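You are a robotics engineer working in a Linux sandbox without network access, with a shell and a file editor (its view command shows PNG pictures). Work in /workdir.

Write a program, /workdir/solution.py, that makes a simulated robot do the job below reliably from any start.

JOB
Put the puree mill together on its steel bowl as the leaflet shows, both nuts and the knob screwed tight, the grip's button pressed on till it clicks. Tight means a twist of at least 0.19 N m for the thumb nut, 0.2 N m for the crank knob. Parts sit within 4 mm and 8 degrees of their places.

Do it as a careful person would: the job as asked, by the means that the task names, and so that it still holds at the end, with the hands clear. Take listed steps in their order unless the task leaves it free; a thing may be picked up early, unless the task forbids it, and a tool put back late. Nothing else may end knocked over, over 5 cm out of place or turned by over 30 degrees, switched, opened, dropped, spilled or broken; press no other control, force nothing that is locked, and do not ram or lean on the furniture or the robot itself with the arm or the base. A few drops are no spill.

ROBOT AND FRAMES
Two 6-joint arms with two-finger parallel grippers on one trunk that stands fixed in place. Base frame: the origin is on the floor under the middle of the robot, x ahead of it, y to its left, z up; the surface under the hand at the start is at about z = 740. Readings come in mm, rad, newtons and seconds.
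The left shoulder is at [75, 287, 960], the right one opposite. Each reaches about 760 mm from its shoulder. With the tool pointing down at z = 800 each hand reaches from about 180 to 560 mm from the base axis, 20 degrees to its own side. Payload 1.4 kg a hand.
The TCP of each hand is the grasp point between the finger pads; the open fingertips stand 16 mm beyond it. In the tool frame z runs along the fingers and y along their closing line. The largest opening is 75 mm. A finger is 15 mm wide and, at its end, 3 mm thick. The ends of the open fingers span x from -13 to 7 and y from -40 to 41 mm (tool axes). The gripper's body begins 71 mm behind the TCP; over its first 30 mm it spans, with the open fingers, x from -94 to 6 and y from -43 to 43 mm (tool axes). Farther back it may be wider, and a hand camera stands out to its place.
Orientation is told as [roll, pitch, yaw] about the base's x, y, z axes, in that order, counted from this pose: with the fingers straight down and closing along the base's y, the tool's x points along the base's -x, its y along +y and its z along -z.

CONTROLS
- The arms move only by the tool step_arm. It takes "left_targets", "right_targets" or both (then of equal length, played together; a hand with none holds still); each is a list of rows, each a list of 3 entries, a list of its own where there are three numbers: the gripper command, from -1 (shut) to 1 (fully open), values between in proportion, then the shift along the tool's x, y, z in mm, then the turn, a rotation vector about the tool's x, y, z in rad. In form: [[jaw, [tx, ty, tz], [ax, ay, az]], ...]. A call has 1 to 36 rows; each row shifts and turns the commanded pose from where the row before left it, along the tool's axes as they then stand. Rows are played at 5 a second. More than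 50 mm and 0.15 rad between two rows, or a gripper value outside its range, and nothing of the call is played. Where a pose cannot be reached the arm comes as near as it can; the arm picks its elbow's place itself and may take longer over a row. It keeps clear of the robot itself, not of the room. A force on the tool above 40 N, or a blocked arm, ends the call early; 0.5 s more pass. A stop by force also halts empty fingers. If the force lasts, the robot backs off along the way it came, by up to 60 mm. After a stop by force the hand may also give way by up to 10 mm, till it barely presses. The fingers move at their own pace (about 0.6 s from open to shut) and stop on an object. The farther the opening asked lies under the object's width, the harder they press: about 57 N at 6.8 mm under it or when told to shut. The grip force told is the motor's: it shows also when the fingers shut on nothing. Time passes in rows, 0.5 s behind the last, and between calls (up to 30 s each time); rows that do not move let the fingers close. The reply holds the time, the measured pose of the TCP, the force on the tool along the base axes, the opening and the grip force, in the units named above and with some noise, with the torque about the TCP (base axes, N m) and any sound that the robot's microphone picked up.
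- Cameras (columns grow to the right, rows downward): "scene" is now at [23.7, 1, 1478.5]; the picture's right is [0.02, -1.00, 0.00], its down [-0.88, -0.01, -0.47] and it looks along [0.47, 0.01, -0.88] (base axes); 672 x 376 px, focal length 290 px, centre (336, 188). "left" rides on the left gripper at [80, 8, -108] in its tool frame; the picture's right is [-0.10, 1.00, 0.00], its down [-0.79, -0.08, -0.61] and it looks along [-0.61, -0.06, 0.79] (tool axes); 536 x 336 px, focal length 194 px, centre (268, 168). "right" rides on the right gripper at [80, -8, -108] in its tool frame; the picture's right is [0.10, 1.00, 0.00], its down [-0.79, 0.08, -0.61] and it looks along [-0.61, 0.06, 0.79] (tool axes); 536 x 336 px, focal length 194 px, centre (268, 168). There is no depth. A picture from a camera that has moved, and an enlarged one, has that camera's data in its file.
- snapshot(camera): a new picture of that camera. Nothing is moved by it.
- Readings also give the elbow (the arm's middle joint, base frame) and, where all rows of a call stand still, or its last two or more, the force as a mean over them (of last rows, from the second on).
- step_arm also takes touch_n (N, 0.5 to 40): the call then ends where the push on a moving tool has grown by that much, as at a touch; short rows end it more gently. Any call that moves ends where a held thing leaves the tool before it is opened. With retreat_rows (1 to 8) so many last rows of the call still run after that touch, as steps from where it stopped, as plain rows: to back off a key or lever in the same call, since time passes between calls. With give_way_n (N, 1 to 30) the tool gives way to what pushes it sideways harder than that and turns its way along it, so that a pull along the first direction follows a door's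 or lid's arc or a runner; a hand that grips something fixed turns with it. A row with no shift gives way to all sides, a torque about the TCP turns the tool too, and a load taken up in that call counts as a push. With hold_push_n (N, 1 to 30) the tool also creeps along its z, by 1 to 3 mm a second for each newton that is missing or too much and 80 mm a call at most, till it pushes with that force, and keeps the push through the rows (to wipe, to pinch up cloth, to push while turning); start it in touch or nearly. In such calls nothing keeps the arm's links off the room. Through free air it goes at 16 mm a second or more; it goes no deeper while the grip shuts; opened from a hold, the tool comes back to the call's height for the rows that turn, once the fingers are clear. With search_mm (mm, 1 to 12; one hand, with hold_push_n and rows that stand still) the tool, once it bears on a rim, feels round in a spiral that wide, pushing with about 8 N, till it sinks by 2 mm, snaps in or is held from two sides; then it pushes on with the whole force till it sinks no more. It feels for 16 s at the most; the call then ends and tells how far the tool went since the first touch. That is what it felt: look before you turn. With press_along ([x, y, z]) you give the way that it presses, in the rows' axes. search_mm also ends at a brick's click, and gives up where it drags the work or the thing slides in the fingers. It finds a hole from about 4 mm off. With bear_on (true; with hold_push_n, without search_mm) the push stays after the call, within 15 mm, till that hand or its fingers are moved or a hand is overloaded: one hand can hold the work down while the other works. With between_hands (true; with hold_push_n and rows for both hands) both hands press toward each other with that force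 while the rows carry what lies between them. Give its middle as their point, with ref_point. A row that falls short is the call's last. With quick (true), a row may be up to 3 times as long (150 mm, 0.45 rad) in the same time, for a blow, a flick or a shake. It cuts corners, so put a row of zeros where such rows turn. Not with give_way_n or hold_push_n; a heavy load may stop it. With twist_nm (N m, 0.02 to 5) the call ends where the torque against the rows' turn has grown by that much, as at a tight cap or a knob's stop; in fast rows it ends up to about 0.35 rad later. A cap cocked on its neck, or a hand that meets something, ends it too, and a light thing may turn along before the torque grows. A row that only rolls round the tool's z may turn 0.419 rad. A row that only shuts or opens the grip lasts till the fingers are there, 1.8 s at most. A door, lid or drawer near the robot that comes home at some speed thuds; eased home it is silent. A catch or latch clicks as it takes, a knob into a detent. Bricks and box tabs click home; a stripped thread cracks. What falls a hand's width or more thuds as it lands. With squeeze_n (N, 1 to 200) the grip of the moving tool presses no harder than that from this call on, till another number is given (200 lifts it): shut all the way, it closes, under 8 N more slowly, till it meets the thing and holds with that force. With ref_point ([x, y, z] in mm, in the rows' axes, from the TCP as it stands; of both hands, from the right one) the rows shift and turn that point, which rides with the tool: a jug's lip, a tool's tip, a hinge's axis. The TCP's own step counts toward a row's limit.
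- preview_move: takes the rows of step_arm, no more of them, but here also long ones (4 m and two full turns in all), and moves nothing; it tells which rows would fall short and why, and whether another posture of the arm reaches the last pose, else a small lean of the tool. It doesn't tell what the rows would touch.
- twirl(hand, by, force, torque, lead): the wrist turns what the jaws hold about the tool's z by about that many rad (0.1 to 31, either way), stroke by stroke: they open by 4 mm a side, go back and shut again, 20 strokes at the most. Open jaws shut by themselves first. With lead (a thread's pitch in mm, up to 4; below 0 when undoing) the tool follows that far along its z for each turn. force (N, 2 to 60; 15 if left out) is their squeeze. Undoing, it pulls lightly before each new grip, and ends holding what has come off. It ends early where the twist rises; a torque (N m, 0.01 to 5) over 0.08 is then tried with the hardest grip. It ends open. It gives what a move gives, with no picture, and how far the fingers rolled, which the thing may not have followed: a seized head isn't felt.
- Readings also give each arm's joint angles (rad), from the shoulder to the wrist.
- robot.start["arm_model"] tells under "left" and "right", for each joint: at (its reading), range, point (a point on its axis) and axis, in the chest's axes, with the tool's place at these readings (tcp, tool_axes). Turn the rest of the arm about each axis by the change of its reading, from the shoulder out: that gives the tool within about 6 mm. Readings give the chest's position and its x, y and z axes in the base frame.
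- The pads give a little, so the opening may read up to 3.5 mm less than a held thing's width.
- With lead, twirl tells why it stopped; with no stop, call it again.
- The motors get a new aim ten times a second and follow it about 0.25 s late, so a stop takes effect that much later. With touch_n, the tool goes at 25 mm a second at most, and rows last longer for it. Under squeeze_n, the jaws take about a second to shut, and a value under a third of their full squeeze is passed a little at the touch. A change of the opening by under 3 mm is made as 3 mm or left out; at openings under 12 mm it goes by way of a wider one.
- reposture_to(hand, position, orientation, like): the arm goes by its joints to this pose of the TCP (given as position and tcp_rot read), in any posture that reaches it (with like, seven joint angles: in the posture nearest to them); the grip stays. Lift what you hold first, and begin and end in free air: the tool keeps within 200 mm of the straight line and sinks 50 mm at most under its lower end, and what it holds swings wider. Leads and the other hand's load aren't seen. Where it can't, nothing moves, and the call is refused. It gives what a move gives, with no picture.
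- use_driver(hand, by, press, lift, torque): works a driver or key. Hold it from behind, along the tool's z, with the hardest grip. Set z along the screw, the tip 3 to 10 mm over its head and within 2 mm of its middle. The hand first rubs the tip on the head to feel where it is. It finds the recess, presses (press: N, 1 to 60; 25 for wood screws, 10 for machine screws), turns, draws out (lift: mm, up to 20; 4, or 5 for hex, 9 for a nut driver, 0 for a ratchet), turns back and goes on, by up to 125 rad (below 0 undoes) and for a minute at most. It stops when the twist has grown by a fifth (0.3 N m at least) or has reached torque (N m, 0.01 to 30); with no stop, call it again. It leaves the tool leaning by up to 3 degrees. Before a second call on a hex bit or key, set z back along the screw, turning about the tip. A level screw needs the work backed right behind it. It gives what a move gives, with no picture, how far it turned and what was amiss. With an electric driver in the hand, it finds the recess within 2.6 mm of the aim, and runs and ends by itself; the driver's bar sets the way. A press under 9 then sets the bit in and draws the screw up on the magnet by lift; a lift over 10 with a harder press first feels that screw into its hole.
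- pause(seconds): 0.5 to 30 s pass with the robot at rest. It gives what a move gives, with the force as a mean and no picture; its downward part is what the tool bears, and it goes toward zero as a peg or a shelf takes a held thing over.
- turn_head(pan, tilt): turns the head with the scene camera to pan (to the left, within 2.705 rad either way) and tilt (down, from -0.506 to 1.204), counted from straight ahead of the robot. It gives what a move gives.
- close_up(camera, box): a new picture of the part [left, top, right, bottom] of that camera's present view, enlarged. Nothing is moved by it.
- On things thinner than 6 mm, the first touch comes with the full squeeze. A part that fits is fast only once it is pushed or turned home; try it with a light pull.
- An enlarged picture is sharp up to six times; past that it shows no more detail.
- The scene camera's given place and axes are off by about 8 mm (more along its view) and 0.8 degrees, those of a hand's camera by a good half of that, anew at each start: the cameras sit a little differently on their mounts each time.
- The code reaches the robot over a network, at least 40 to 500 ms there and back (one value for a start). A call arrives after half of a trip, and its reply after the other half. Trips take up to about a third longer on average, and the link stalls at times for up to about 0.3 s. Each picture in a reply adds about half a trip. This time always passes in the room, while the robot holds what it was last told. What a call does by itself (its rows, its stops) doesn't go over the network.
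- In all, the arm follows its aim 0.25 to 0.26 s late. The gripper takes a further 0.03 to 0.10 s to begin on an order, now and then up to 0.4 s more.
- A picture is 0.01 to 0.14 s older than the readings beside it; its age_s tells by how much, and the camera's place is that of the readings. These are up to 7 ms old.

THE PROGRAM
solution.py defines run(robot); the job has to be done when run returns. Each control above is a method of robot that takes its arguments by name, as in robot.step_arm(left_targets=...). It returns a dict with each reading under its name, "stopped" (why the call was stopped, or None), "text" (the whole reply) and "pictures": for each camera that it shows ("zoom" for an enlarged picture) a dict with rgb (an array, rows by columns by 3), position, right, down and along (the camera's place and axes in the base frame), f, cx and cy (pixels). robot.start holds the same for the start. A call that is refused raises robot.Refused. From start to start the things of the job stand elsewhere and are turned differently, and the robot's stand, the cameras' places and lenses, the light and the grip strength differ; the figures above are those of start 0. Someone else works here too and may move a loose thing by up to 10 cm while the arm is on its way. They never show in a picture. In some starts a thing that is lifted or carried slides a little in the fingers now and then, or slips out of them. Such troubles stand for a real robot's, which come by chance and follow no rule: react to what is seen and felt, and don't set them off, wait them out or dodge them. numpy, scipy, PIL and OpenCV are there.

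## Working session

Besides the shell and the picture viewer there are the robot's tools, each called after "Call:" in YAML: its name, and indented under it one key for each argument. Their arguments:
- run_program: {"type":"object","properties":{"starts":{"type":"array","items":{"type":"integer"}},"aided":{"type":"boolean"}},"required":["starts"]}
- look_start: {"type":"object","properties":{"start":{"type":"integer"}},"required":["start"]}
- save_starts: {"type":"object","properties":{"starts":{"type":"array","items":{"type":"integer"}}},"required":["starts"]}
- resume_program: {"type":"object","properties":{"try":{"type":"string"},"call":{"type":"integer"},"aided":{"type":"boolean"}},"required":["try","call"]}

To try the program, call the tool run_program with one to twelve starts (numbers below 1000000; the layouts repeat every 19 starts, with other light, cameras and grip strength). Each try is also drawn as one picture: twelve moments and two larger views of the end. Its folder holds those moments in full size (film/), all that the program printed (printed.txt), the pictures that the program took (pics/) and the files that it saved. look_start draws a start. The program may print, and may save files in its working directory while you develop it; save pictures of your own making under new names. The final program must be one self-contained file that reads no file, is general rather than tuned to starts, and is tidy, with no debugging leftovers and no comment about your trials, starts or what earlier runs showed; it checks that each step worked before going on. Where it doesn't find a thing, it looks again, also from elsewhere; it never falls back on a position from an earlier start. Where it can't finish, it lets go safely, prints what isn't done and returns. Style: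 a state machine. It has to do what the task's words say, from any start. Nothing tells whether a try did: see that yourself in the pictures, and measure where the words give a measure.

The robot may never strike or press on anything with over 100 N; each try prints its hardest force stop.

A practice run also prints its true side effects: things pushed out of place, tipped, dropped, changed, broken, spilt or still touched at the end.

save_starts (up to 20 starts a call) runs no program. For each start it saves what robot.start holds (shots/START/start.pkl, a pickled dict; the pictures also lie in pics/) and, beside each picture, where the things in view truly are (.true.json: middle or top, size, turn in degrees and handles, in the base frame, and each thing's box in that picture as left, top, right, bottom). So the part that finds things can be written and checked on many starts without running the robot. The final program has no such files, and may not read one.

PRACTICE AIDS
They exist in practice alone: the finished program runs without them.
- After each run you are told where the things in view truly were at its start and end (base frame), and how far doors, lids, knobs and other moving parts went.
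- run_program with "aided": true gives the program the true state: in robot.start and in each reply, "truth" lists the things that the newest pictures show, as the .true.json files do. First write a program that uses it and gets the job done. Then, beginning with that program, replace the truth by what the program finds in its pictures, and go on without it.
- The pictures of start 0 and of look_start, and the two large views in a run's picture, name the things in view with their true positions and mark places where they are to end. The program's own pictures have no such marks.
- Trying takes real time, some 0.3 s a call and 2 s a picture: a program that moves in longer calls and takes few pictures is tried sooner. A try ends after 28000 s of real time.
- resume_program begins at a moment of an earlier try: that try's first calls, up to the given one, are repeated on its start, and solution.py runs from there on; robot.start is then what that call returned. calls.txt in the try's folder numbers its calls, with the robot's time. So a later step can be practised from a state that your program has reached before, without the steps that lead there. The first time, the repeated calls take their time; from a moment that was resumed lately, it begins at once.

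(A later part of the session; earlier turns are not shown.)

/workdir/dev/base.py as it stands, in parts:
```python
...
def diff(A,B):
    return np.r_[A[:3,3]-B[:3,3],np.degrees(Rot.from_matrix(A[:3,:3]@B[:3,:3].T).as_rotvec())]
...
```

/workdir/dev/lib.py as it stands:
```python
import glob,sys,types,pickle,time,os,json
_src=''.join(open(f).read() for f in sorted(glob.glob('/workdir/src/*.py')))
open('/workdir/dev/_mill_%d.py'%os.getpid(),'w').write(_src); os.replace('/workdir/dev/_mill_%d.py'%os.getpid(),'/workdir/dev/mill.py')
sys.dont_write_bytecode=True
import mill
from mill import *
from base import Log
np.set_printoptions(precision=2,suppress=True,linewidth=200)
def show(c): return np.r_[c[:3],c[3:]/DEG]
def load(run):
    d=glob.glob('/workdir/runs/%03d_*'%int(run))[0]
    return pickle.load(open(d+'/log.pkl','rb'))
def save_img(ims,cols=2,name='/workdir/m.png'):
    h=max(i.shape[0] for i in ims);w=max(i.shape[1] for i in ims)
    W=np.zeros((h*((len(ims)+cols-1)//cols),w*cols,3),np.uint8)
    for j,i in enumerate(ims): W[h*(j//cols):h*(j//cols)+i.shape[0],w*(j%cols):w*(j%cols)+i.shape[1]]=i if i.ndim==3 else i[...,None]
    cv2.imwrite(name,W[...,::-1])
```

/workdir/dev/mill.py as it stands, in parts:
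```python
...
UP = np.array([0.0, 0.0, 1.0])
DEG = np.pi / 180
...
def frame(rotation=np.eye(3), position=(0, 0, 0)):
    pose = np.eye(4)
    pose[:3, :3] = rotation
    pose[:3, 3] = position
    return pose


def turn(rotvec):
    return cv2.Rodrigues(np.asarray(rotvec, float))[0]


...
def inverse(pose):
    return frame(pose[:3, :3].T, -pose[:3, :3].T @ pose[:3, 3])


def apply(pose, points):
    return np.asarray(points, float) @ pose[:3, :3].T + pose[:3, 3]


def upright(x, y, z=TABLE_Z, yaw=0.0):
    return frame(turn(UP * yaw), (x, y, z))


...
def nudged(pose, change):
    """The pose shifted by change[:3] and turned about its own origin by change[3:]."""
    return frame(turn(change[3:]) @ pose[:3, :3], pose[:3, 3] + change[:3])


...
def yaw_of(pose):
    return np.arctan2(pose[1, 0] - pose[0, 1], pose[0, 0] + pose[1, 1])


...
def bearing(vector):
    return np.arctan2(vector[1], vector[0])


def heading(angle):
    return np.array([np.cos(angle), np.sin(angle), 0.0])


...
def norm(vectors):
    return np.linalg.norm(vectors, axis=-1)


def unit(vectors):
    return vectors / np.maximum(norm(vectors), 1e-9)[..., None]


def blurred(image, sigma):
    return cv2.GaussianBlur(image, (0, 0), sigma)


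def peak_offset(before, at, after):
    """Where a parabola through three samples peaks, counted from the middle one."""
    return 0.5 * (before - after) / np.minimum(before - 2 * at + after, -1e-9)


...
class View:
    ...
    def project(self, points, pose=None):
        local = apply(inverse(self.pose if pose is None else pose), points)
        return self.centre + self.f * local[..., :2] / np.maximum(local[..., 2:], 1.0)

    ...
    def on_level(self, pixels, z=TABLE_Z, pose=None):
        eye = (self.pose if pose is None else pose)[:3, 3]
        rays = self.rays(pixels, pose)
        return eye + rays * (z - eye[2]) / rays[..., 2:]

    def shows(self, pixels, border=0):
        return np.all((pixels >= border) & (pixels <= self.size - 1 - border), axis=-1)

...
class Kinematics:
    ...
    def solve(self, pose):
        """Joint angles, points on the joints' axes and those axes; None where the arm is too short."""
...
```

View /workdir/m.png

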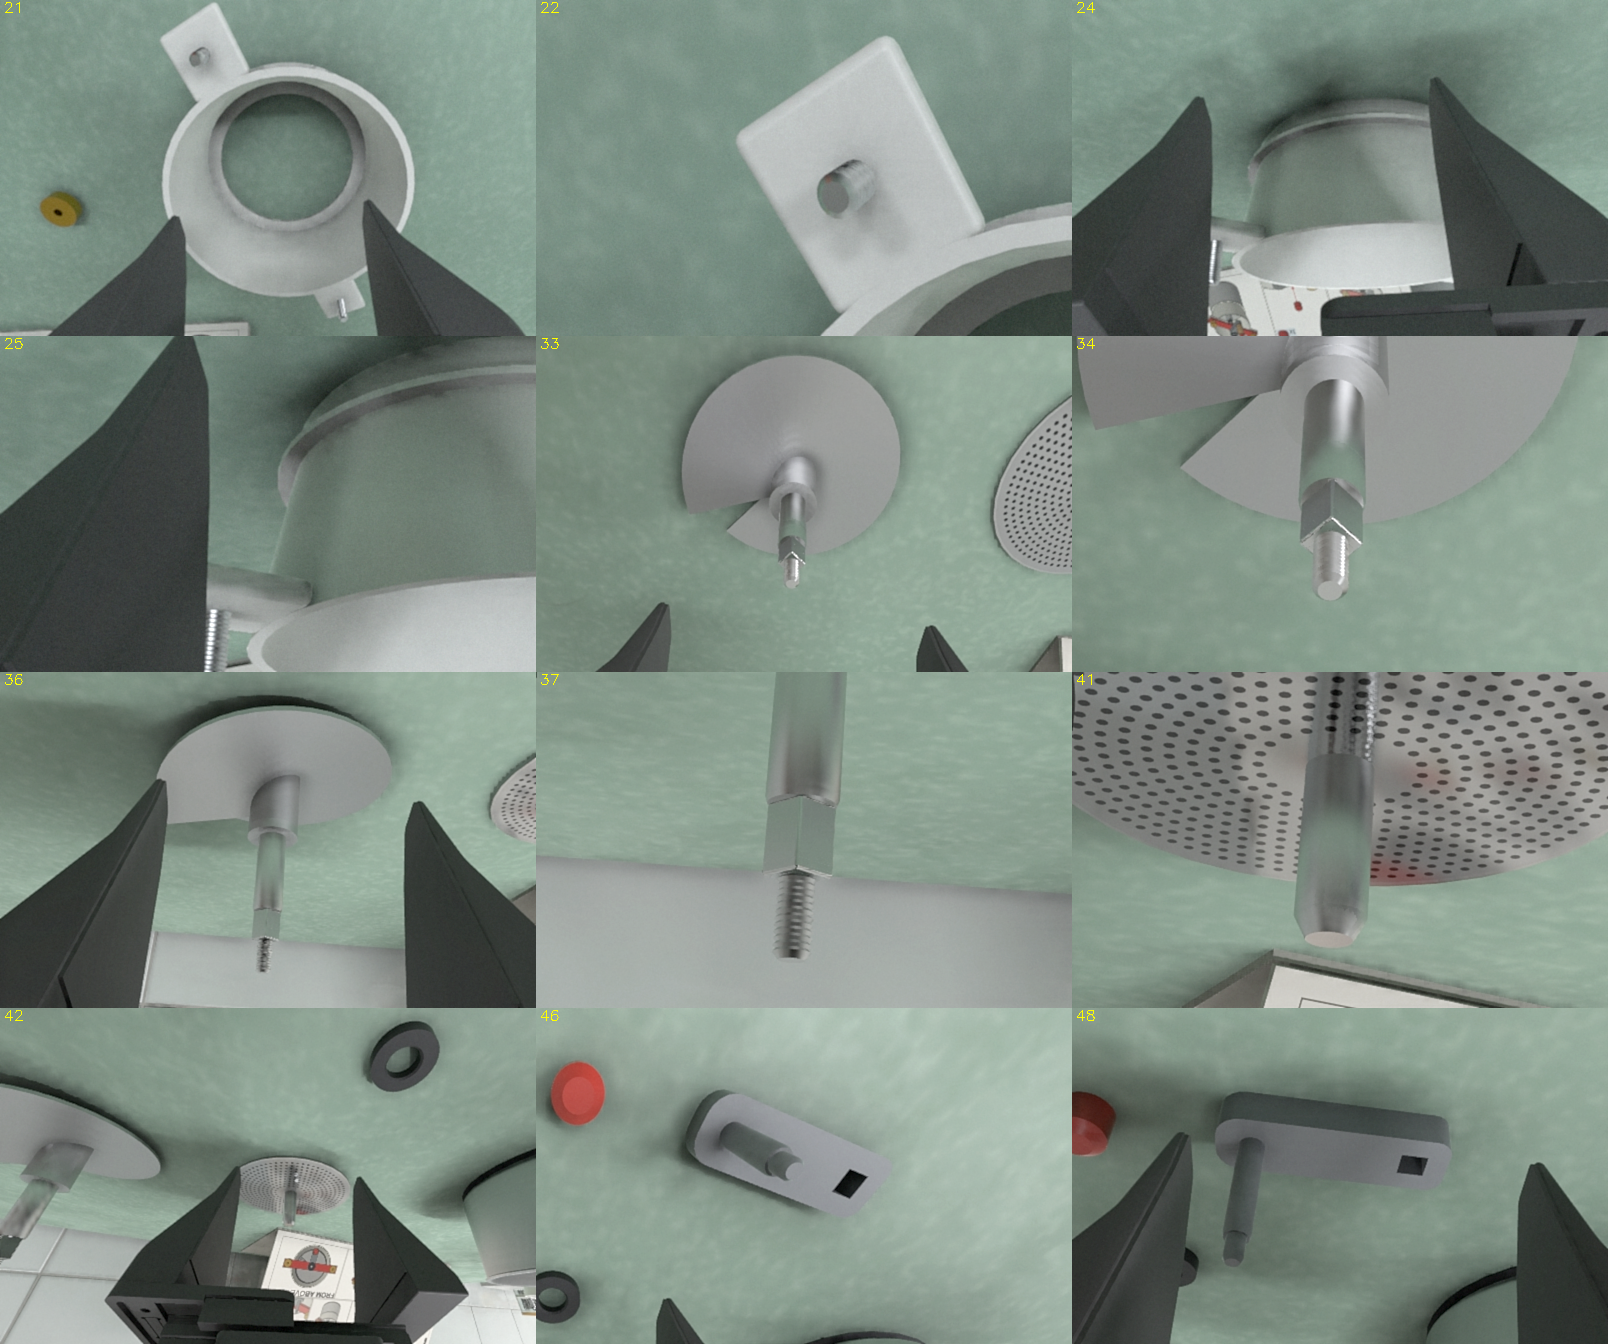

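```bash
cd /workdir && cat > src/30_shapes.py <<'EOF'
# ---------------------------------------------------------------- shapes

class Outline:
    """Signed distance to a flat polygon, looked up in a grid."""

    CELL, MARGIN = 0.2, 12.0

    def __init__(self, polygon, holes=()):
        polygon = np.array(polygon, float)
        self.low = polygon.min(axis=0) - self.MARGIN
        self.high = polygon.max(axis=0) + self.MARGIN
        inside = np.zeros(np.ceil((self.high - self.low) / self.CELL).astype(int)[::-1] + 1, np.uint8)
        for points, value in [(polygon, 1)] + [(hole, 0) for hole in holes]:
            corners = np.round((np.array(points) - self.low) / self.CELL * 16).astype(np.int32)
            cv2.fillPoly(inside, [corners], value, shift=4)
        self.grid = self.CELL * (cv2.distanceTransform(1 - inside, cv2.DIST_L2, 5)
                                 - cv2.distanceTransform(inside, cv2.DIST_L2, 5) + inside)

    def distance(self, points):
        near = np.clip(points, self.low, self.high)
        cells = np.round((near - self.low) / self.CELL).astype(int)
        return self.grid[cells[:, 1], cells[:, 0]] + norm(points - near)


def ring_points(radius, centre=(0, 0), count=48, start=0.0, end=2 * np.pi):
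    angles = np.linspace(start, end, count + 1)
    return np.column_stack([np.cos(angles), np.sin(angles)]) * radius + centre


def rectangle(x0, x1, y0, y1, rounding=0.0):
    corners = [(x1 - rounding, y1 - rounding), (x0 + rounding, y1 - rounding),
               (x0 + rounding, y0 + rounding), (x1 - rounding, y0 + rounding)]
    points = np.vstack([ring_points(rounding, corner, 5 if rounding else 0, i * np.pi / 2, (i + 1) * np.pi / 2)
                        for i, corner in enumerate(corners)])
    return np.vstack([points, points[:1]])


class Shape:
    """A rigid thing as solids, which hide and collide, and as the edges that pictures show of it."""

    def __init__(self):
        self.solids, self.cones = [], []
        self.points, self.tangents = np.zeros((2, 0, 3))

    def lathe(self, profile, centre=(0, 0)):
        """A solid turned about an upright axis; the profile is a list of (radius, height)."""
        outline = Outline([(r or -3.0, z) for r, z in profile])
        self.solids.append(lambda p: outline.distance(np.column_stack([norm(p[:, :2] - centre), p[:, 2]])))
        return self

    def prism(self, polygon, low, high, holes=(), axes=(0, 1, 2)):
        outline = Outline(polygon, holes)

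        def distance(points):
            flat = outline.distance(points[:, axes[:2]])
            along = np.maximum(low - points[:, axes[2]], points[:, axes[2]] - high)
            return np.where((flat > 0) & (along > 0), np.hypot(flat, along), np.maximum(flat, along))

        self.solids.append(distance)
        return self

    def edge(self, line, z=None, spacing=None):
        """An edge along a list of points, which are (x, y) if the level z is given."""
        line = np.array(line, float)
        if z is not None:
            line = np.column_stack([line, np.broadcast_to(z, len(line))])
        lengths = np.r_[0, np.cumsum(norm(np.diff(line, axis=0)))]
        spacing = spacing or np.clip(lengths[-1] / 100, 0.5, 2.0)
        marks = np.arange(spacing / 2, lengths[-1], spacing)
        points = np.column_stack([np.interp(marks, lengths, values) for values in line.T])
        tangents = unit(np.diff(line, axis=0))[np.searchsorted(lengths, marks) - 1]
        self.points, self.tangents = np.vstack([self.points, points]), np.vstack([self.tangents, tangents])
        return self

    def rings(self, *rings, centre=(0, 0)):
        for radius, z in rings:
            self.edge(ring_points(radius, centre, 180), z)
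        return self

    def flank(self, *profile, centre=(0, 0)):
        """A turned surface whose contour shows as an edge."""
        self.cones += [(np.array(centre, float), *a, *b) for a, b in zip(profile, profile[1:])]
        return self

    def distance(self, points):
        return np.min([solid(points) for solid in self.solids], axis=0)

    def edges_from(self, eye):
        points, tangents = [self.points], [self.tangents]
        for centre, r0, z0, r1, z1 in self.cones:
            offset = eye[:2] - centre
            cosine = (r0 + (r1 - r0) * (eye[2] - z0) / (z1 - z0)) / norm(offset)
            count = int(np.clip(abs(z1 - z0) / 0.5, 1, 40))
            share = (np.arange(count)[:, None] + 0.5) / count
            for side in (-1, 1) if abs(cosine) < 0.95 else ():
                outward = heading(bearing(offset) + side * np.arccos(cosine))
                start, end = (np.r_[centre, z] + r * outward for r, z in ((r0, z0), (r1, z1)))
                points.append(start + share * (end - start))
                tangents.append(np.tile(unit(end - start), (count, 1)))
        return np.vstack(points), np.vstack(tangents)


def clearance(points, bodies):
    """Distance from each point to the nearest of the (shape, pose) bodies."""
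    return np.min([shape.distance(apply(inverse(pose), points)) for shape, pose in bodies], axis=0)


def in_sight(points, eye, bodies):
    """Which points no body hides from the eye."""
    rays, ranges = unit(eye - points), np.minimum(norm(eye - points) - 25, 400)
    travelled = np.full(len(points), 0.7)
    seen = np.ones(len(points), bool)
    active = np.arange(len(points))
    while len(active):
        room = clearance(points[active] + rays[active] * travelled[active, None], bodies)
        seen[active[room < -0.1]] = False
        travelled[active] += np.maximum(room, 0.6)
        active = active[(room >= -0.1) & (travelled[active] < ranges[active])]
    return seen


EOF
cat > src/40_fit.py <<'EOF'
# ---------------------------------------------------------------- fitting shapes to pictures

class EdgeTrack:
    """The edges of some bodies as one view shows them, and the picture's edges near them."""

    def __init__(self, view, bodies, others=()):
        eye = view.pose[:3, 3]
        points, tangents = [], []
        for shape, pose in bodies:
            local_points, local_tangents = shape.edges_from(apply(inverse(pose), eye))
            points.append(apply(pose, local_points))
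            tangents.append(local_tangents @ pose[:3, :3].T)
        points, tangents = np.vstack(points), np.vstack(tangents)
        keep = view.shows(view.project(points), 3) & ((points - eye) @ view.pose[:3, 2] > 20)
        keep[keep] = in_sight(points[keep], eye, [*bodies, *others])
        self.view, self.points, self.tangents = view, points[keep], tangents[keep]
        self.scale = view.f / max(np.median((points - eye) @ view.pose[:3, 2]), 30)
        self.image = blurred(view.rgb.astype(np.float32), 0.7)
        self.pixels = self.normals = self.offsets = self.strengths = None

    def place(self, motion):
        points = apply(motion, self.points)
        self.pixels = self.view.project(points)
        along = unit(self.view.project(points + 0.1 * self.tangents @ motion[:3, :3].T) - self.pixels)
        self.normals = along[:, ::-1] * (1, -1)

    def shift_scores(self, reach):
        """How well the edges match under each shift in the picture, and the pixels per step."""
        step = max(1, int(reach * self.scale / 30))
        radius = int(np.ceil(reach * self.scale / step))
        small = cv2.resize(self.image, None, fx=1 / step, fy=1 / step, interpolation=cv2.INTER_AREA)
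        across, down = (cv2.Sobel(small, cv2.CV_32F, *order) / 8 for order in ((1, 0), (0, 1)))
        sectors = np.round(np.arctan2(self.normals[:, 1], self.normals[:, 0]) / (np.pi / 8)).astype(int) % 8
        cells = np.round((self.pixels + 0.5) / step - 0.5).astype(int)
        inside = np.all((cells >= 0) & (cells < small.shape[1::-1]), axis=1)
        scores = np.zeros((2 * radius + 1, 2 * radius + 1), np.float32)
        for sector in np.unique(sectors):
            cosine, sine = np.cos(sector * np.pi / 8), np.sin(sector * np.pi / 8)
            slope = np.maximum(norm(across * cosine + down * sine) - norm(down * cosine - across * sine), 0)
            response = np.pad(edge_strength(slope, small.mean(axis=2)), radius)
            for col, row in cells[inside & (sectors == sector)]:
                scores += response[row:row + 2 * radius + 1, col:col + 2 * radius + 1]
        return scores / max(len(cells), 1), step

    def scan(self, motion, radius):
        """Notes the picture's edges that cross each point's normal within so many pixels."""
        self.place(motion)
        steps = np.arange(-np.ceil(radius) - 2, np.ceil(radius) + 2.1, 0.5)
        along = self.normals[:, ::-1] * (1, -1)
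        lines = []
        for side in (-1.5, 0, 1.5):
            spots = ((self.pixels + side * along)[:, None] + self.normals[:, None] * steps[:, None]).astype(np.float32)
            lines.append(cv2.remap(self.image, spots, None, cv2.INTER_CUBIC, borderMode=cv2.BORDER_REPLICATE))
        colours = np.mean(lines, axis=0)
        slope = norm(colours[:, 2:] - colours[:, :-2])
        crosswise = norm(lines[2] - lines[0])[:, 2:-2] / 3
        before, at, after = slope[:, :-2], slope[:, 1:-1], slope[:, 2:]
        peaks = (at >= before) & (at > after) & (at > 0.4 * ndimage.maximum_filter1d(at, 13, axis=1))
        self.offsets = steps[2:-2] + 0.5 * np.clip(peak_offset(before, at, after), -1, 1)
        self.strengths = peaks * edge_strength(np.maximum(at - 1.5 * crosswise, 0), colours[:, 2:-2].mean(axis=2))

    def travel(self, motion):
        return np.sum((self.view.project(apply(motion, self.points)) - self.pixels) * self.normals, axis=1)

    def pull(self, motion, tolerance):
        """For each point, the way to its likeliest edge in pixels and how much that counts."""
        gaps = self.offsets - self.travel(motion)[:, None]
        weights = self.strengths * np.exp(-0.5 * (gaps / tolerance) ** 2)
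        best = (np.arange(len(gaps)), weights.argmax(axis=1))
        return gaps[best], weights[best]


def edge_strength(slope, brightness):
    """From 0 for grain to 1 for a clear edge."""
    ratio = (slope / (2.0 + 0.03 * brightness)) ** 2
    return ratio / (1 + ratio)


class Fit:
    """The pose at which a group of shapes best matches the edges in some views.

    shapes are (shape, pose within the group); spread gives the expected error of the guess along and about
    its own axes; reach is how far the first view is searched; others are bodies that may be in the way.
    """

    EDGE_NOISE = 1.5

    def __init__(self, shapes, guess, views, spread, reach=0.0, others=(), tolerance=1.0):
        self.shapes, self.guess, self.views, self.others = shapes, guess, views, others
        self.spread = np.maximum(spread, 1e-6)
        self.change = np.zeros(6)
        self.score, self.seen = 0.0, 0
        self.covariance = np.diag(self.spread ** 2)
        if reach:
            self.search(reach)
        self.refine(tolerance)

    @property
    def pose(self):
        return self.pose_at(self.change)

    def pose_at(self, change):
        return self.guess @ frame(turn(change[3:]), change[:3])

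    def tracks(self, views):
        bodies = [(shape, self.pose @ place) for shape, place in self.shapes]
        tracks = [EdgeTrack(view, bodies, self.others) for view in views]
        return [track for track in tracks if len(track.points) >= 8], inverse(self.pose)

    def search(self, reach):
        tracks, back = self.tracks(self.views[:1])
        for track in tracks:
            track.place(np.eye(4))
            scores, step = track.shift_scores(reach)
            shifts = np.stack(np.meshgrid(*[np.arange(len(scores)) - len(scores) // 2] * 2), axis=-1)
            scores *= 1 - 0.15 * (norm(shifts) / (len(scores) // 2)) ** 2
            aim = track.pixels + step * shifts[np.unravel_index(scores.argmax(), scores.shape)]

            def misses(share):
                moved = track.view.project(apply(self.pose_at(share * self.spread) @ back, track.points))
                return np.r_[np.mean(moved - aim, axis=0) / 0.1, share]

            self.change = least_squares(misses, np.zeros(6), method="lm").x * self.spread

    def refine(self, tolerance):
        for stage in ((1.0, 1.0, 0.7, 0.7, 0.5, 0.35), (0.25, 0.1, 0.0, 0.0)):
            tracks, back = self.tracks(self.views)
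            if not tracks:
                return
            for track in tracks:
                track.scan(np.eye(4), 2.5 * (0.8 + stage[0] * tolerance * track.scale))
            for share in stage:
                weights = self.improve(tracks, back, share * tolerance)
        self.score, self.seen = weights.mean(), len(weights)

    def improve(self, tracks, back, tolerance):
        """One weighted least-squares step toward the edges."""
        information, gradient = np.eye(6), -self.change / self.spread
        motion, all_weights = self.pose @ back, []
        for track in tracks:
            gaps, weights = track.pull(motion, 0.8 + tolerance * track.scale)
            slopes = np.column_stack([track.travel(self.pose_at(self.change + step) @ back)
                                      for step in np.diag(1e-3 * self.spread)])
            slopes = (slopes - track.travel(motion)[:, None]) / (1e-3 * self.EDGE_NOISE)
            information += slopes.T @ (slopes * weights[:, None])
            gradient += slopes.T @ (gaps * weights) / self.EDGE_NOISE
            all_weights.append(weights)
        self.change = self.change + np.linalg.solve(information, gradient) * self.spread
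        self.covariance = np.linalg.inv(information) * np.outer(self.spread, self.spread)
        return np.concatenate(all_weights)


EOF
cat >> dev/lib.py <<'EOF'
I4=np.eye(4)
def bright(rgb,gain=1.25,gamma=.75): return np.clip(255*(rgb/255.*gain)**gamma,0,255).astype(np.uint8)
def overlay(view,bodies,others=(),size=(536,400),crop=True,label='',margin=12):
    t=EdgeTrack(view,bodies,others)
    px=view.project(t.points)
    lo,hi=(px.min(0)-margin,px.max(0)+margin) if crop and len(px) else (np.zeros(2),view.size-1.)
    s=np.min(np.array(size)/(hi-lo)); o=(lo+hi)/2-np.array(size)/2/s
    im=cv2.warpAffine(bright(view.rgb),np.array([[s,0,-o[0]*s],[0,s,-o[1]*s]]),size,flags=cv2.INTER_CUBIC)
    for p in np.round((px-o)*s).astype(int):
        if 0<=p[0]<size[0] and 0<=p[1]<size[1]: im[p[1],p[0]:p[0]+2]=(255,0,255) if im[p[1],p[0],0]<im[p[1],p[0],1]+30. else (0,255,255)
    cv2.putText(im,str(label),(3,12),0,.45,(255,255,0))
    return im
def plane(v,o,ex,ey,xr,yr,s,step=10,gain=1.25,gamma=.75):
    X,Y=np.meshgrid(np.arange(xr[0],xr[1],1/s),np.arange(yr[1],yr[0],-1/s))
    uv=v.project(np.array(o)+X[...,None]*ex+Y[...,None]*ey).astype(np.float32)
    im=bright(cv2.remap(v.rgb,uv[...,0],uv[...,1],cv2.INTER_CUBIC),gain,gamma)
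    ov=im.copy()
    for x in range(int(np.ceil(xr[0]/step))*step,int(xr[1]),step):
        u=int(round((x-xr[0])*s)); cv2.line(ov,(u,0),(u,im.shape[0]),(0,0,255),1); cv2.putText(im,str(x),(u+1,10),0,.35,(255,255,0))
    for y in range(int(np.ceil(yr[0]/step))*step,int(yr[1]),step):
        u=int(round((yr[1]-y)*s)); cv2.line(ov,(0,u),(im.shape[1],u),(0,0,255),1); cv2.putText(im,str(y),(0,u-1),0,.35,(255,255,0))
    return cv2.addWeighted(im,.8,ov,.2,0)
def side(v,o,xr,yr,s,step=5,**k):
    o=np.array(o,float);return plane(v,o,unit(np.cross(o-v.pose[:3,3],UP)),UP,xr,yr,s,step,**k)
EOF
cat > dev/dims.py <<'EOF'
from lib import *
def bowl(ro=66,ri=63,h=74,foot=3,rf=66):
    return Shape().lathe([(0,0),(ro,0),(ro,h),(ri,h),(ri,6),(0,6)]).rings((ro,h),(ri,h),(rf,foot)).flank((ro,foot),(ro,h))
def hopper(ro=72,ri=69,h=66,rl=50,zl=8,rb=57,rfl=67,zf0=8,zf1=11,rs=62,rw=61,zlug=66,lw=15,ll=100,sx=86,st=84):
    s=Shape().lathe([(rl,0),(rs,0),(rs,zf0),(rfl,zf0),(rfl,zf1),(rw,zf1),(ro,h),(ri,h),(rb,zl),(rl,zl)])
    s.rings((ro,h),(ri,h),(rl,zl),(rb,zl),(rfl,zf0),(rfl,zf1),(rw,zf1),(rs,0)).flank((rw,zf1),(ro,h))
    for g in(1,-1):
        s.prism(g*rectangle(70,ll,-lw,lw),zlug-6,zlug).edge(g*np.array([(73,lw),(ll,lw),(ll,-lw),(73,-lw)]),zlug)
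        s.lathe([(0,zlug),(3,zlug),(3,st),(0,st)],(g*sx,0)).flank((3,zlug),(3,st-1),centre=(g*sx,0)).rings((2.2,st),centre=(g*sx,0))
    return s
def disc(r=56,t=2,rp=5,zc=31,rt=3.3,h=35):
    return Shape().lathe([(0,0),(r,0),(r,t),(rp,t),(rp,zc),(rt,h),(0,h)]).rings((r,t),(rt,h)).flank((rp,t),(rp,zc),(rt,h))
def paddle(r=53,a0=0.,a1=5.8,z0=2,z1=18,rh=11,zh=34,rs=6,zs=72,q=4,zq=83,rt=3,h=96):
    s=Shape().lathe([(0,0),(rh,0),(rh,zh),(rs,zh),(rs,zs),(rt,zs),(rt,h),(0,h)]).prism(rectangle(-q,q,-q,q),zs,zq)
    s.rings((rh,zh),(rs,zh),(2.2,h)).flank((rh,z1),(rh,zh)).flank((rs,zh),(rs,zs)).flank((rt,zq),(rt,h-1)).edge(rectangle(-q,q,-q,q),zq).edge(rectangle(-q,q,-q,q),zs)
    for c in rectangle(-q,q,-q,q)[:4]: s.edge([(*c,zs),(*c,zq)])
    s.edge(ring_points(r,count=180,start=a0,end=a1),np.linspace(z0,z1,181))
    for a,z in((a0,z0),(a1,z1)): s.edge([heading(a)[:2]*18,heading(a)[:2]*r],z)
    return s
def bar(l=100,w=13,t=6,sx=86,rs=4,rc=6.7):
    holes=[ring_points(rs,(sx,0)),ring_points(rs,(-sx,0)),ring_points(rc)]
    s=Shape().prism(rectangle(-l,l,-w,w),0,t,holes).edge(rectangle(-l,l,-w,w),t).edge(rectangle(-l,l,-w,w),0)
    for h in holes: s.edge(h,t).edge(h,0)
    return s
def crank(x0=-11,x1=59,w=11,rr=6,t=12,q=4.4,px=48,rp=4.5,zp=46,rt=3,h=54):
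    o=rectangle(x0,x1,-w,w,rr);sq=rectangle(-q,q,-q,q)
    s=Shape().prism(o,0,t,[sq]).edge(o,t).edge(o,0).edge(sq,t).lathe([(0,t),(rp,t),(rp,zp),(rt,zp),(rt,h),(0,h)],(px,0))
    return s.flank((rp,t),(rp,zp),centre=(px,0)).flank((rt,zp),(rt,h-1),centre=(px,0)).rings((rp,t),(rp-.5,zp),(2.2,h),centre=(px,0))
def washer(r=13,ri=3,h=14):
    return Shape().lathe([(ri,0),(r,0),(r,h),(ri,h)]).rings((r,h),(r,0),(ri,h),(ri,0)).flank((r,0),(r,h))
def button(r=8.5,z=11,rt=6,h=14):
    return Shape().lathe([(0,0),(r,0),(r,z),(rt,h),(0,h)]).rings((r,0),(r,z),(rt,h)).flank((r,0),(r,z),(rt,h))
def grip(r0=9,r1=11.2,r2=11.9,r3=11.4,r4=9.5,ri=5,h=34):
    p=[(r0,0),(r1,h/4),(r2,h/2),(r3,h*.75),(r4,h)]
    return Shape().lathe([(ri,0),*p,(ri,h)]).rings((r4,h),(ri,h)).flank(*p)
import inspect
def fit_dims(fn,pose,views,free,tols=(1.5,1,.6,.3,.15,0,0),posefree=(0,1,5),others=(),**given):
    d={k:float(v.default) for k,v in inspect.signature(fn).parameters.items()};d.update(given)
    for tol in tols:
        sh=fn(**d); J=[];G=[];W=[]
        alt=[fn(**{**d,k:d[k]+.01}) for k in free]
        for v in views:
            t=EdgeTrack(v,[(sh,pose)],others)
            if len(t.points)<5: continue
            t.scan(I4,2.5*(.8+tol*t.scale)); g,w=t.pull(I4,.8+tol*t.scale)
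            cols=[t.travel(pose@nudged(I4,np.eye(6)[i]*1e-4)@inverse(pose))/1e-4 for i in posefree]
            eye=apply(inverse(pose),v.pose[:3,3])
            from scipy.spatial import cKDTree
            for a in alt:
                p,tg=a.edges_from(eye);p=apply(pose,p);tg=tg@pose[:3,:3].T
                i=cKDTree(np.c_[p,tg*3]).query(np.c_[t.points,t.tangents*3])[1]
                dp=p[i]-t.points; m=unit(tg[i]+t.tangents); dp-=m*(dp*m).sum(1)[:,None]
                dp[norm(dp)>1]=0
                cols.append(((v.project(t.points+dp)-t.pixels)*t.normals).sum(1)/.01)
            k=min(1,3/t.scale)
            J.append(np.array(cols).T*k);G.append(g*k);W.append(w)
        J,G,W=np.vstack(J),np.concatenate(G),np.concatenate(W)
        H=J.T@(J*W[:,None])+np.eye(J.shape[1])*1.0
        x=np.linalg.solve(H,J.T@(G*W))
        c=np.zeros(6);c[list(posefree)]=x[:len(posefree)];pose=pose@nudged(I4,c)
        for k,dx in zip(free,x[len(posefree):]): d[k]+=dx
    sd=np.sqrt(np.diag(np.linalg.inv(H)))[len(posefree):]
    print(fn.__name__,pose[:3,3],round(yaw_of(pose)/DEG,1),'score',round(W.mean(),2),' '.join(f'{k}={d[k]:.2f}({s:.2f})' for k,s in zip(free,sd)))
    return fn(**d),pose
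EOF
cat > dev/t5.py <<'EOF'
from dims import *
V=[v for n,v in pickle.load(open('../runs/004_start0/views.pkl','rb'))]
ims=[]
def go(fn,x,y,yaw,vs,free,z=740,show=(),pf=(0,1,5),**k):
    t=time.time()
    f=Fit([(fn(**k),I4)],upright(x,y,z,yaw*DEG),[V[vs[0]]],[10,10,0,0,0,.03],reach=20)
    print(f.pose[:3,3],f.score,f.seen,time.time()-t)
    s,p=fit_dims(fn,f.pose,[V[i] for i in vs],free.split(),posefree=pf,**k)
    for i in show: ims.append(overlay(V[i],[(s,p)],label=i))
    return p
go(bar,261,206,-125,[13,27,28],'l w t sx rs rc',754,show=[13],pf=(0,1,2,5))
go(bowl,409,15,0,[7,31,43,47,57],'ro ri h foot',show=[7,31])
go(hopper,498,348,-159,[8,21,22,24],'ro ri h rl zl rb rfl zf0 zf1 rs rw zlug lw ll sx st',show=[8,21,24])
go(disc,540,-158,0,[9,38,40,41],'r t rp zc rt h',show=[41])
go(crank,307,-97,-83,[14,46,48],'x0 x1 w rr t q px rp zp rt h',show=[46,48])
go(washer,404,-171,0,[12,44],'r ri h',ri=6.5,h=6)
go(button,325,-198,0,[18,45,49],'r z rt h')
go(washer,514,171,0,[16,21],'r ri h')
go(washer,233,-377,0,[17,55],'r ri h',r=15)
go(grip,220,-223,0,[15,53],'r1 r2 r3 r4 ri h')
save_img(ims,3)
EOF
cd dev; python3 t5.py
```

```text
[263.99 208.91 754.  ] 0.7041448890557255 610 0.2092301845550537
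bar [263.96 208.95 754.39] -124.6 score 0.8 l=100.57(0.09) w=13.12(0.02) t=5.41(0.09) sx=86.61(0.06) rs=3.77(0.04) rc=6.45(0.03)
[412.98  16.67 740.  ] 0.239459203384082 581 0.18233919143676758
bowl [412.22  16.46 740.  ] -2.0 score 0.42 ro=66.37(0.03) ri=63.43(0.03) h=74.04(0.04) foot=2.80(0.12)
[501.95 351.47 740.  ] 0.48589898521709274 1372 0.23928165435791016
hopper [501.67 351.39 740.  ] -158.9 score 0.5 ro=72.47(0.03) ri=68.76(0.03) h=66.51(0.04) rl=49.07(0.07) zl=8.58(0.14) rb=56.65(0.05) rfl=67.10(0.05) zf0=11.14(0.13) zf1=12.28(0.12) rs=59.17(0.12) rw=61.33(0.10) zlug=65.21(0.07) lw=14.95(0.03) ll=100.62(0.04) sx=86.58(0.04) st=84.76(0.09)
[ 544.38 -158.23  740.  ] 0.45596090066270756 313 0.1599724292755127
disc [ 544.2  -157.68  740.  ] 0.7 score 0.7 r=56.40(0.03) t=3.01(0.04) rp=6.19(0.02) zc=31.17(0.19) rt=4.00(0.05) h=35.19(0.04)
[309.36 -96.23 740.  ] 0.4585497200200114 415 0.16544127464294434
crank [309.48 -96.16 740.  ] -82.9 score 0.67 x0=-11.63(0.15) x1=61.35(0.10) w=11.11(0.03) rr=7.74(0.24) t=12.15(0.05) q=4.17(0.03) px=50.28(0.05) rp=3.97(0.02) zp=46.61(0.10) rt=2.75(0.04) h=54.76(0.08)
[ 406.58 -170.39  740.  ] 0.7381853781101131 290 0.16483330726623535
washer [ 406.78 -170.39  740.  ] -8.9 score 0.64 r=13.08(0.03) ri=6.91(0.04) h=5.82(0.12)
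[ 327.85 -197.86  740.  ] 0.6544975790662173 269 0.1589806079864502
button [ 328.02 -197.87  740.  ] 3.1 score 0.66 r=8.49(0.02) z=10.96(0.07) rt=5.02(0.04) h=14.12(0.08)
[518.22 172.77 740.  ] 0.7627804756262169 247 0.15725994110107422
washer [518.36 172.84 740.  ] 5.0 score 0.73 r=13.01(0.04) ri=3.02(0.08) h=13.69(0.10)
[ 234.19 -377.29  740.  ] 0.6527616085449142 246 0.16663146018981934
washer [ 234.22 -377.28  740.  ] -1.7 score 0.7 r=15.07(0.02) ri=3.30(0.04) h=14.03(0.07)
[ 222.24 -222.59  740.  ] 0.42896364190806474 265 0.15575861930847168
grip [ 222.31 -222.77  740.  ] 1.3 score 0.68 r1=11.96(0.10) r2=12.20(0.07) r3=11.83(0.07) r4=9.88(0.03) ri=5.38(0.04) h=34.05(0.07)
```

View /workdir/m.png

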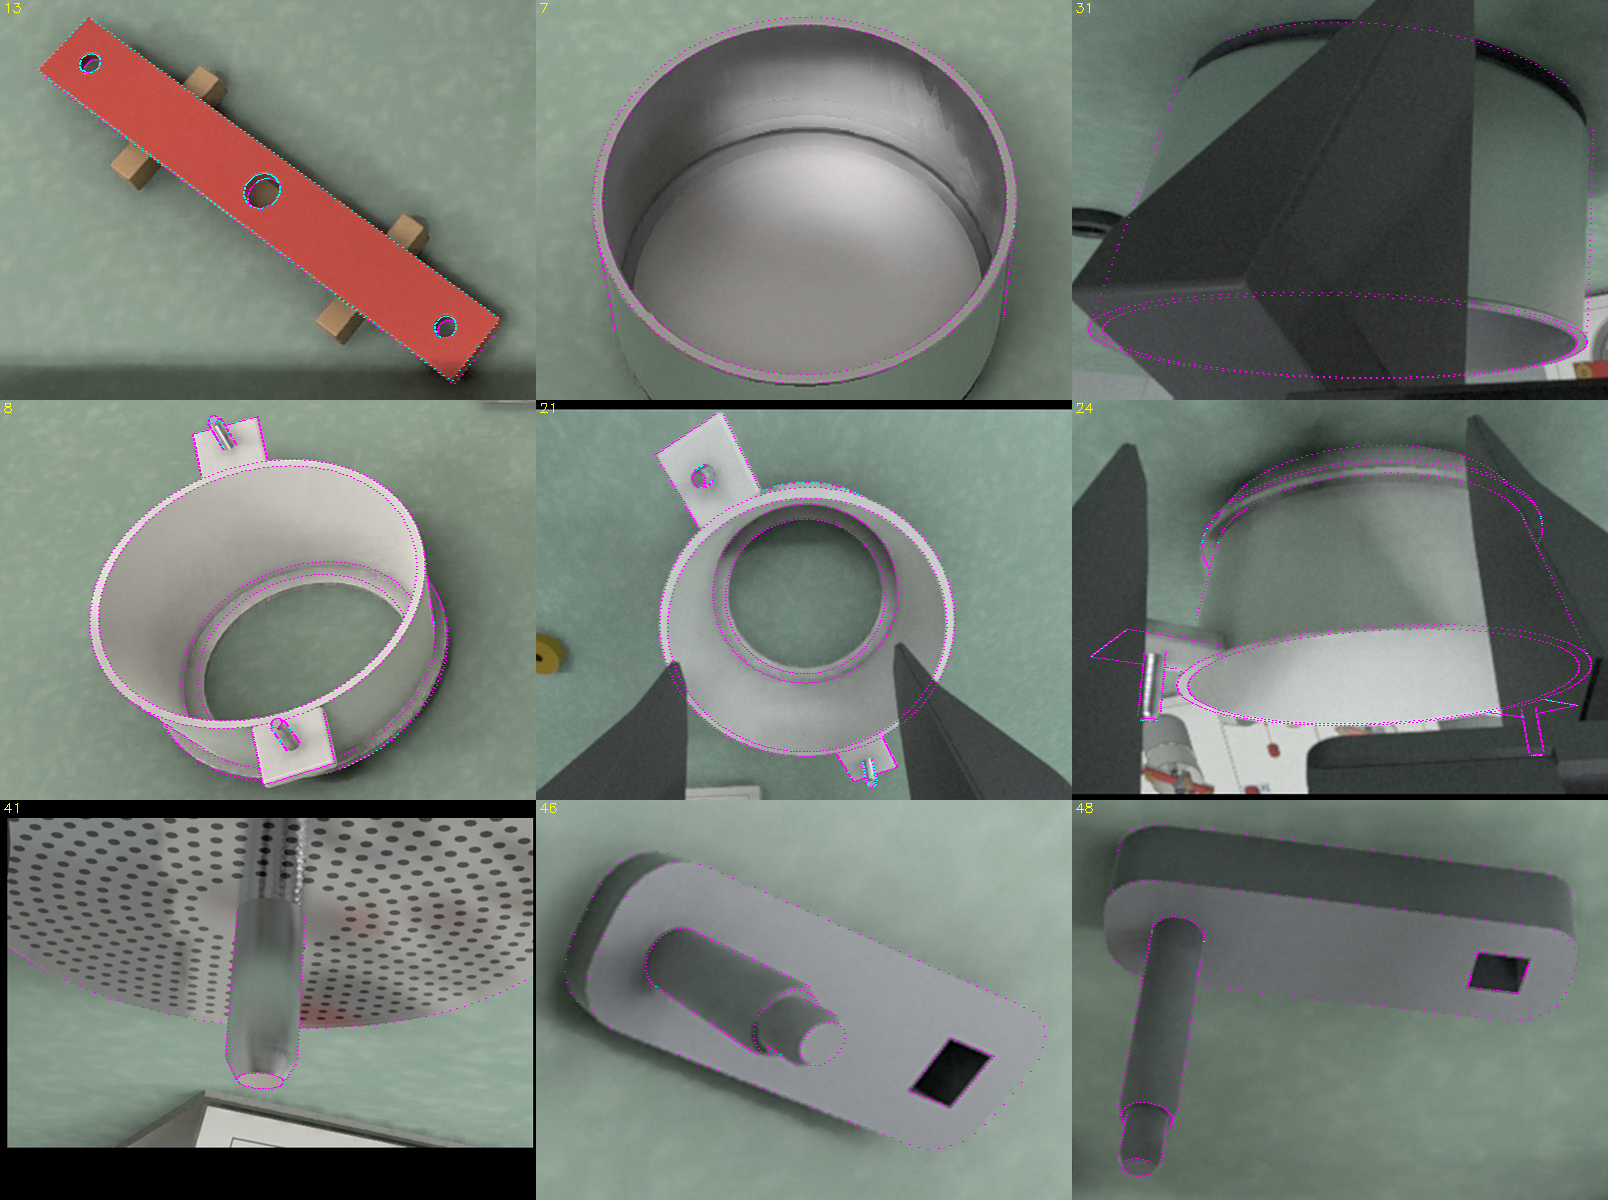

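```bash
cd /workdir/dev && cat > t6.py <<'EOF'
from dims import *
V=[v for n,v in pickle.load(open('../runs/004_start0/views.pkl','rb'))]
k=1/1.006;done=set()
for v in V:
    if id(v) not in done: v.pose=frame(v.pose[:3,:3],(v.pose[:3,3]-[0,0,740])*k+[0,0,740]);done.add(id(v))
if __name__=='__main__':
    ims=[]
    sh=paddle()
    f=Fit([(sh,I4)],upright(549,-320,740,-41*DEG),[V[33],V[34],V[36],V[37]],[10,10,0,0,0,.03],reach=10)
    c=f.pose[:3,3];print(c,f.score)
    for nm,px,z in (('hi',(688-536,513-336),758),('lo',(727-536,531-336),742)):
        p=V[33].on_level(px,z)-c;print(nm,norm(p[:2]),bearing(p)/DEG+41)
    ims.append(side(V[36],c,(-30,30),(0,100),7))
    ims.append(side(V[37],c,(-12,12),(58,98),17.5,2))
    ims.append(side(V[51],[216.5,-20,740],(-12,12),(-12,28),17.5,2))
    ims.append(side(V[53],[222.31*k,-222.77*k,740],(-15,15),(-8,42),14,2))
    ims.append(plane(V[11],[216.5,-20,754],np.array([0,-1,0]),np.array([1,0,0]),(-15,15),(-15,15),14,2))
    ims.append(plane(V[10],c+[0,0,10],np.array([0,-1,0]),np.array([1,0,0]),(-70,70),(-70,90),3,10))
    ims.append(plane(V[19],[263.96*k,208.95*k,754],heading(-124.6*DEG),heading(-34.6*DEG),(-70,70),(-40,40),3,10))
    ims.append(plane(V[27],[263.96*k,208.95*k,754],heading(-124.6*DEG),heading(-34.6*DEG),(-70,70),(-40,40),3,10))
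    save_img(ims,4)
    W=cv2.imread('../m.png');cv2.imwrite('../m.png',W[:1180])
EOF
python3 t6.py
```

```text
[ 550.27 -319.84  740.  ] 0.3232725411508524
hi 56.870362560841166 -26.333522789123492
lo 53.15612402704558 1.0458161301156892
```

View /workdir/m.png

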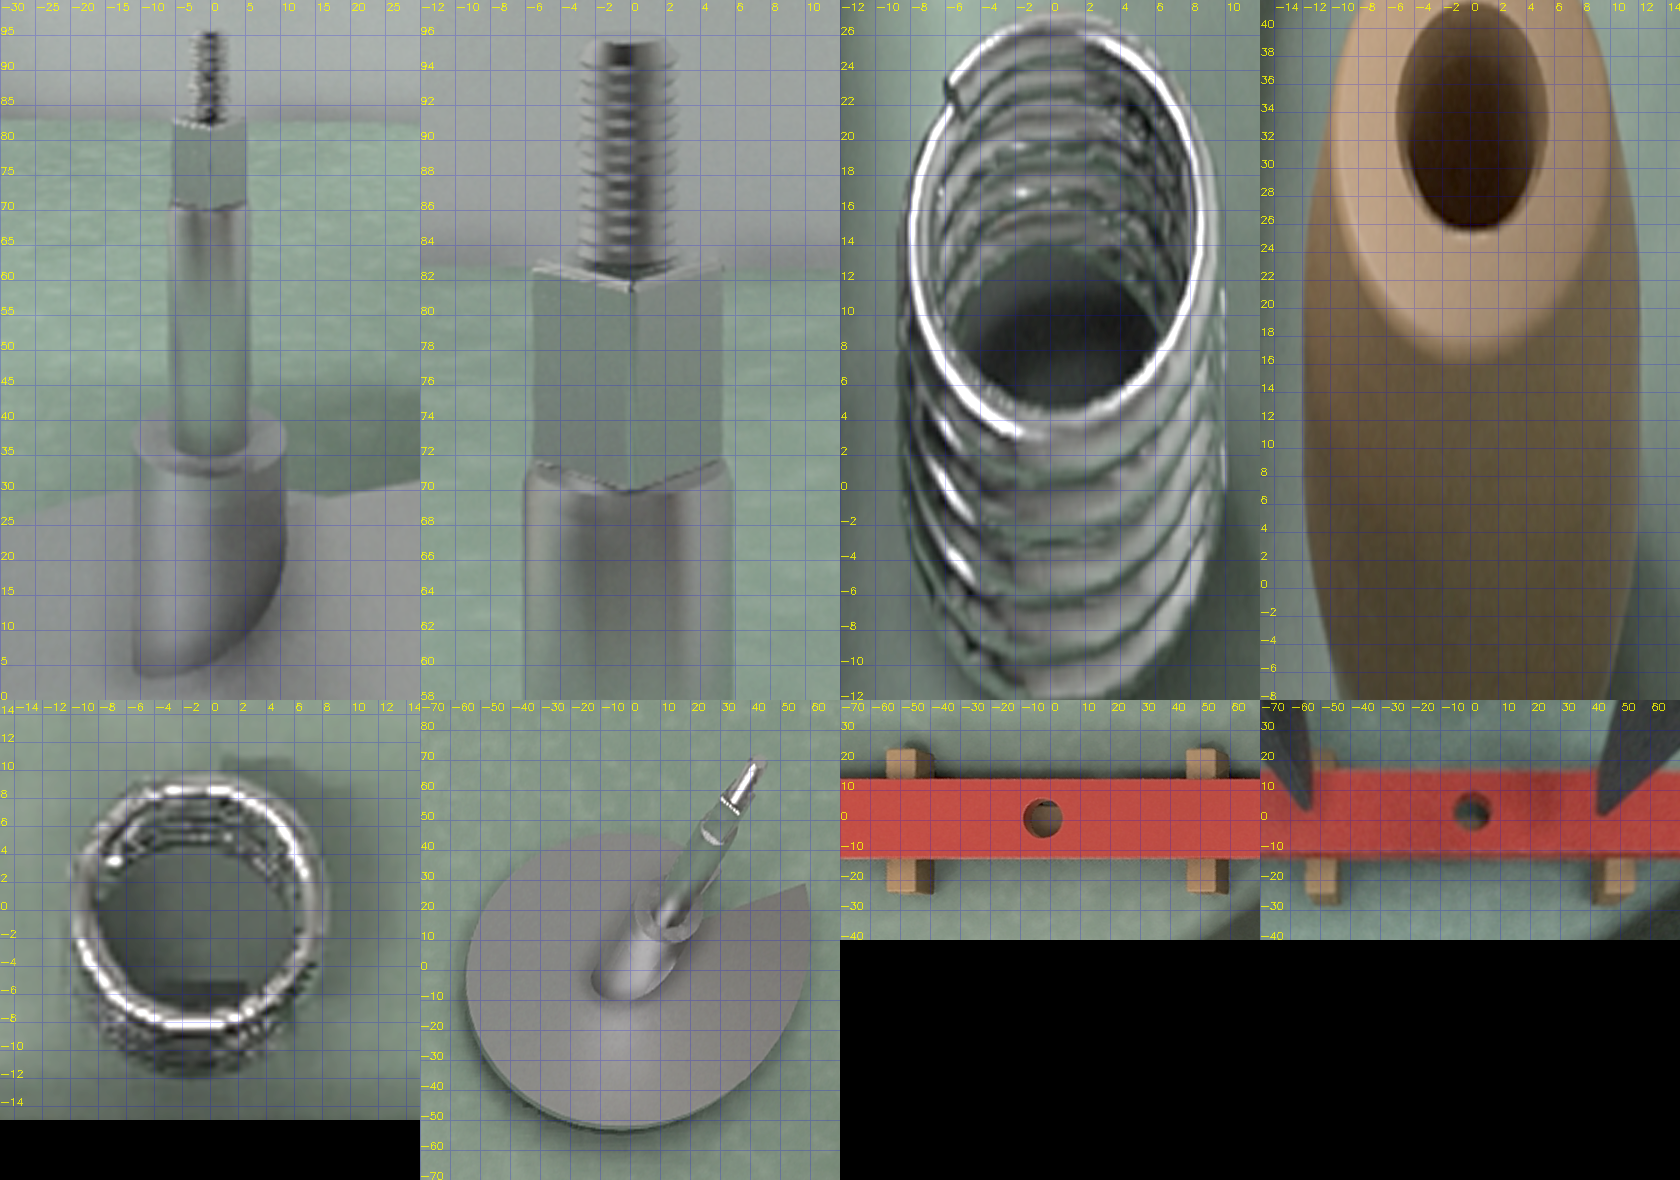

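```bash
cd /workdir/dev && cat > t7.py <<'EOF'
from t6 import *
c=np.array([550.2,-319.6,740]);ims=[]
def unroll(v,c,r,a0,zr,s=8):
    A,Z=np.meshgrid(np.arange(-30,370,.25)*DEG+a0,np.arange(zr[1],zr[0],-1/s))
    uv=v.project(c+np.stack([r*np.cos(A),r*np.sin(A),Z],-1)).astype(np.float32)
    im=bright(cv2.remap(v.rgb,uv,None,cv2.INTER_CUBIC));ov=im.copy()
    for a in range(0,361,30): cv2.line(ov,(4*(a+30),0),(4*(a+30),999),(0,0,255));cv2.putText(im,str(a),(4*(a+30),10),0,.35,(255,255,0))
    for z in range(0,zr[1],5): u=int((zr[1]-z)*s);cv2.line(ov,(0,u),(1600,u),(0,0,255));cv2.putText(im,str(z),(0,u),0,.35,(255,255,0))
    return cv2.addWeighted(im,.8,ov,.2,0)
for i in(33,36,10): ims.append(unroll(V[i],c,53,-41*DEG,(-4,32),7))
h=np.array([501.67*k,351.39*k,740])
ims.append(unroll(V[24],h,67,0,(-4,22),8))
save_img(ims,1)
EOF
python3 t7.py
```

```text
(no output)
```

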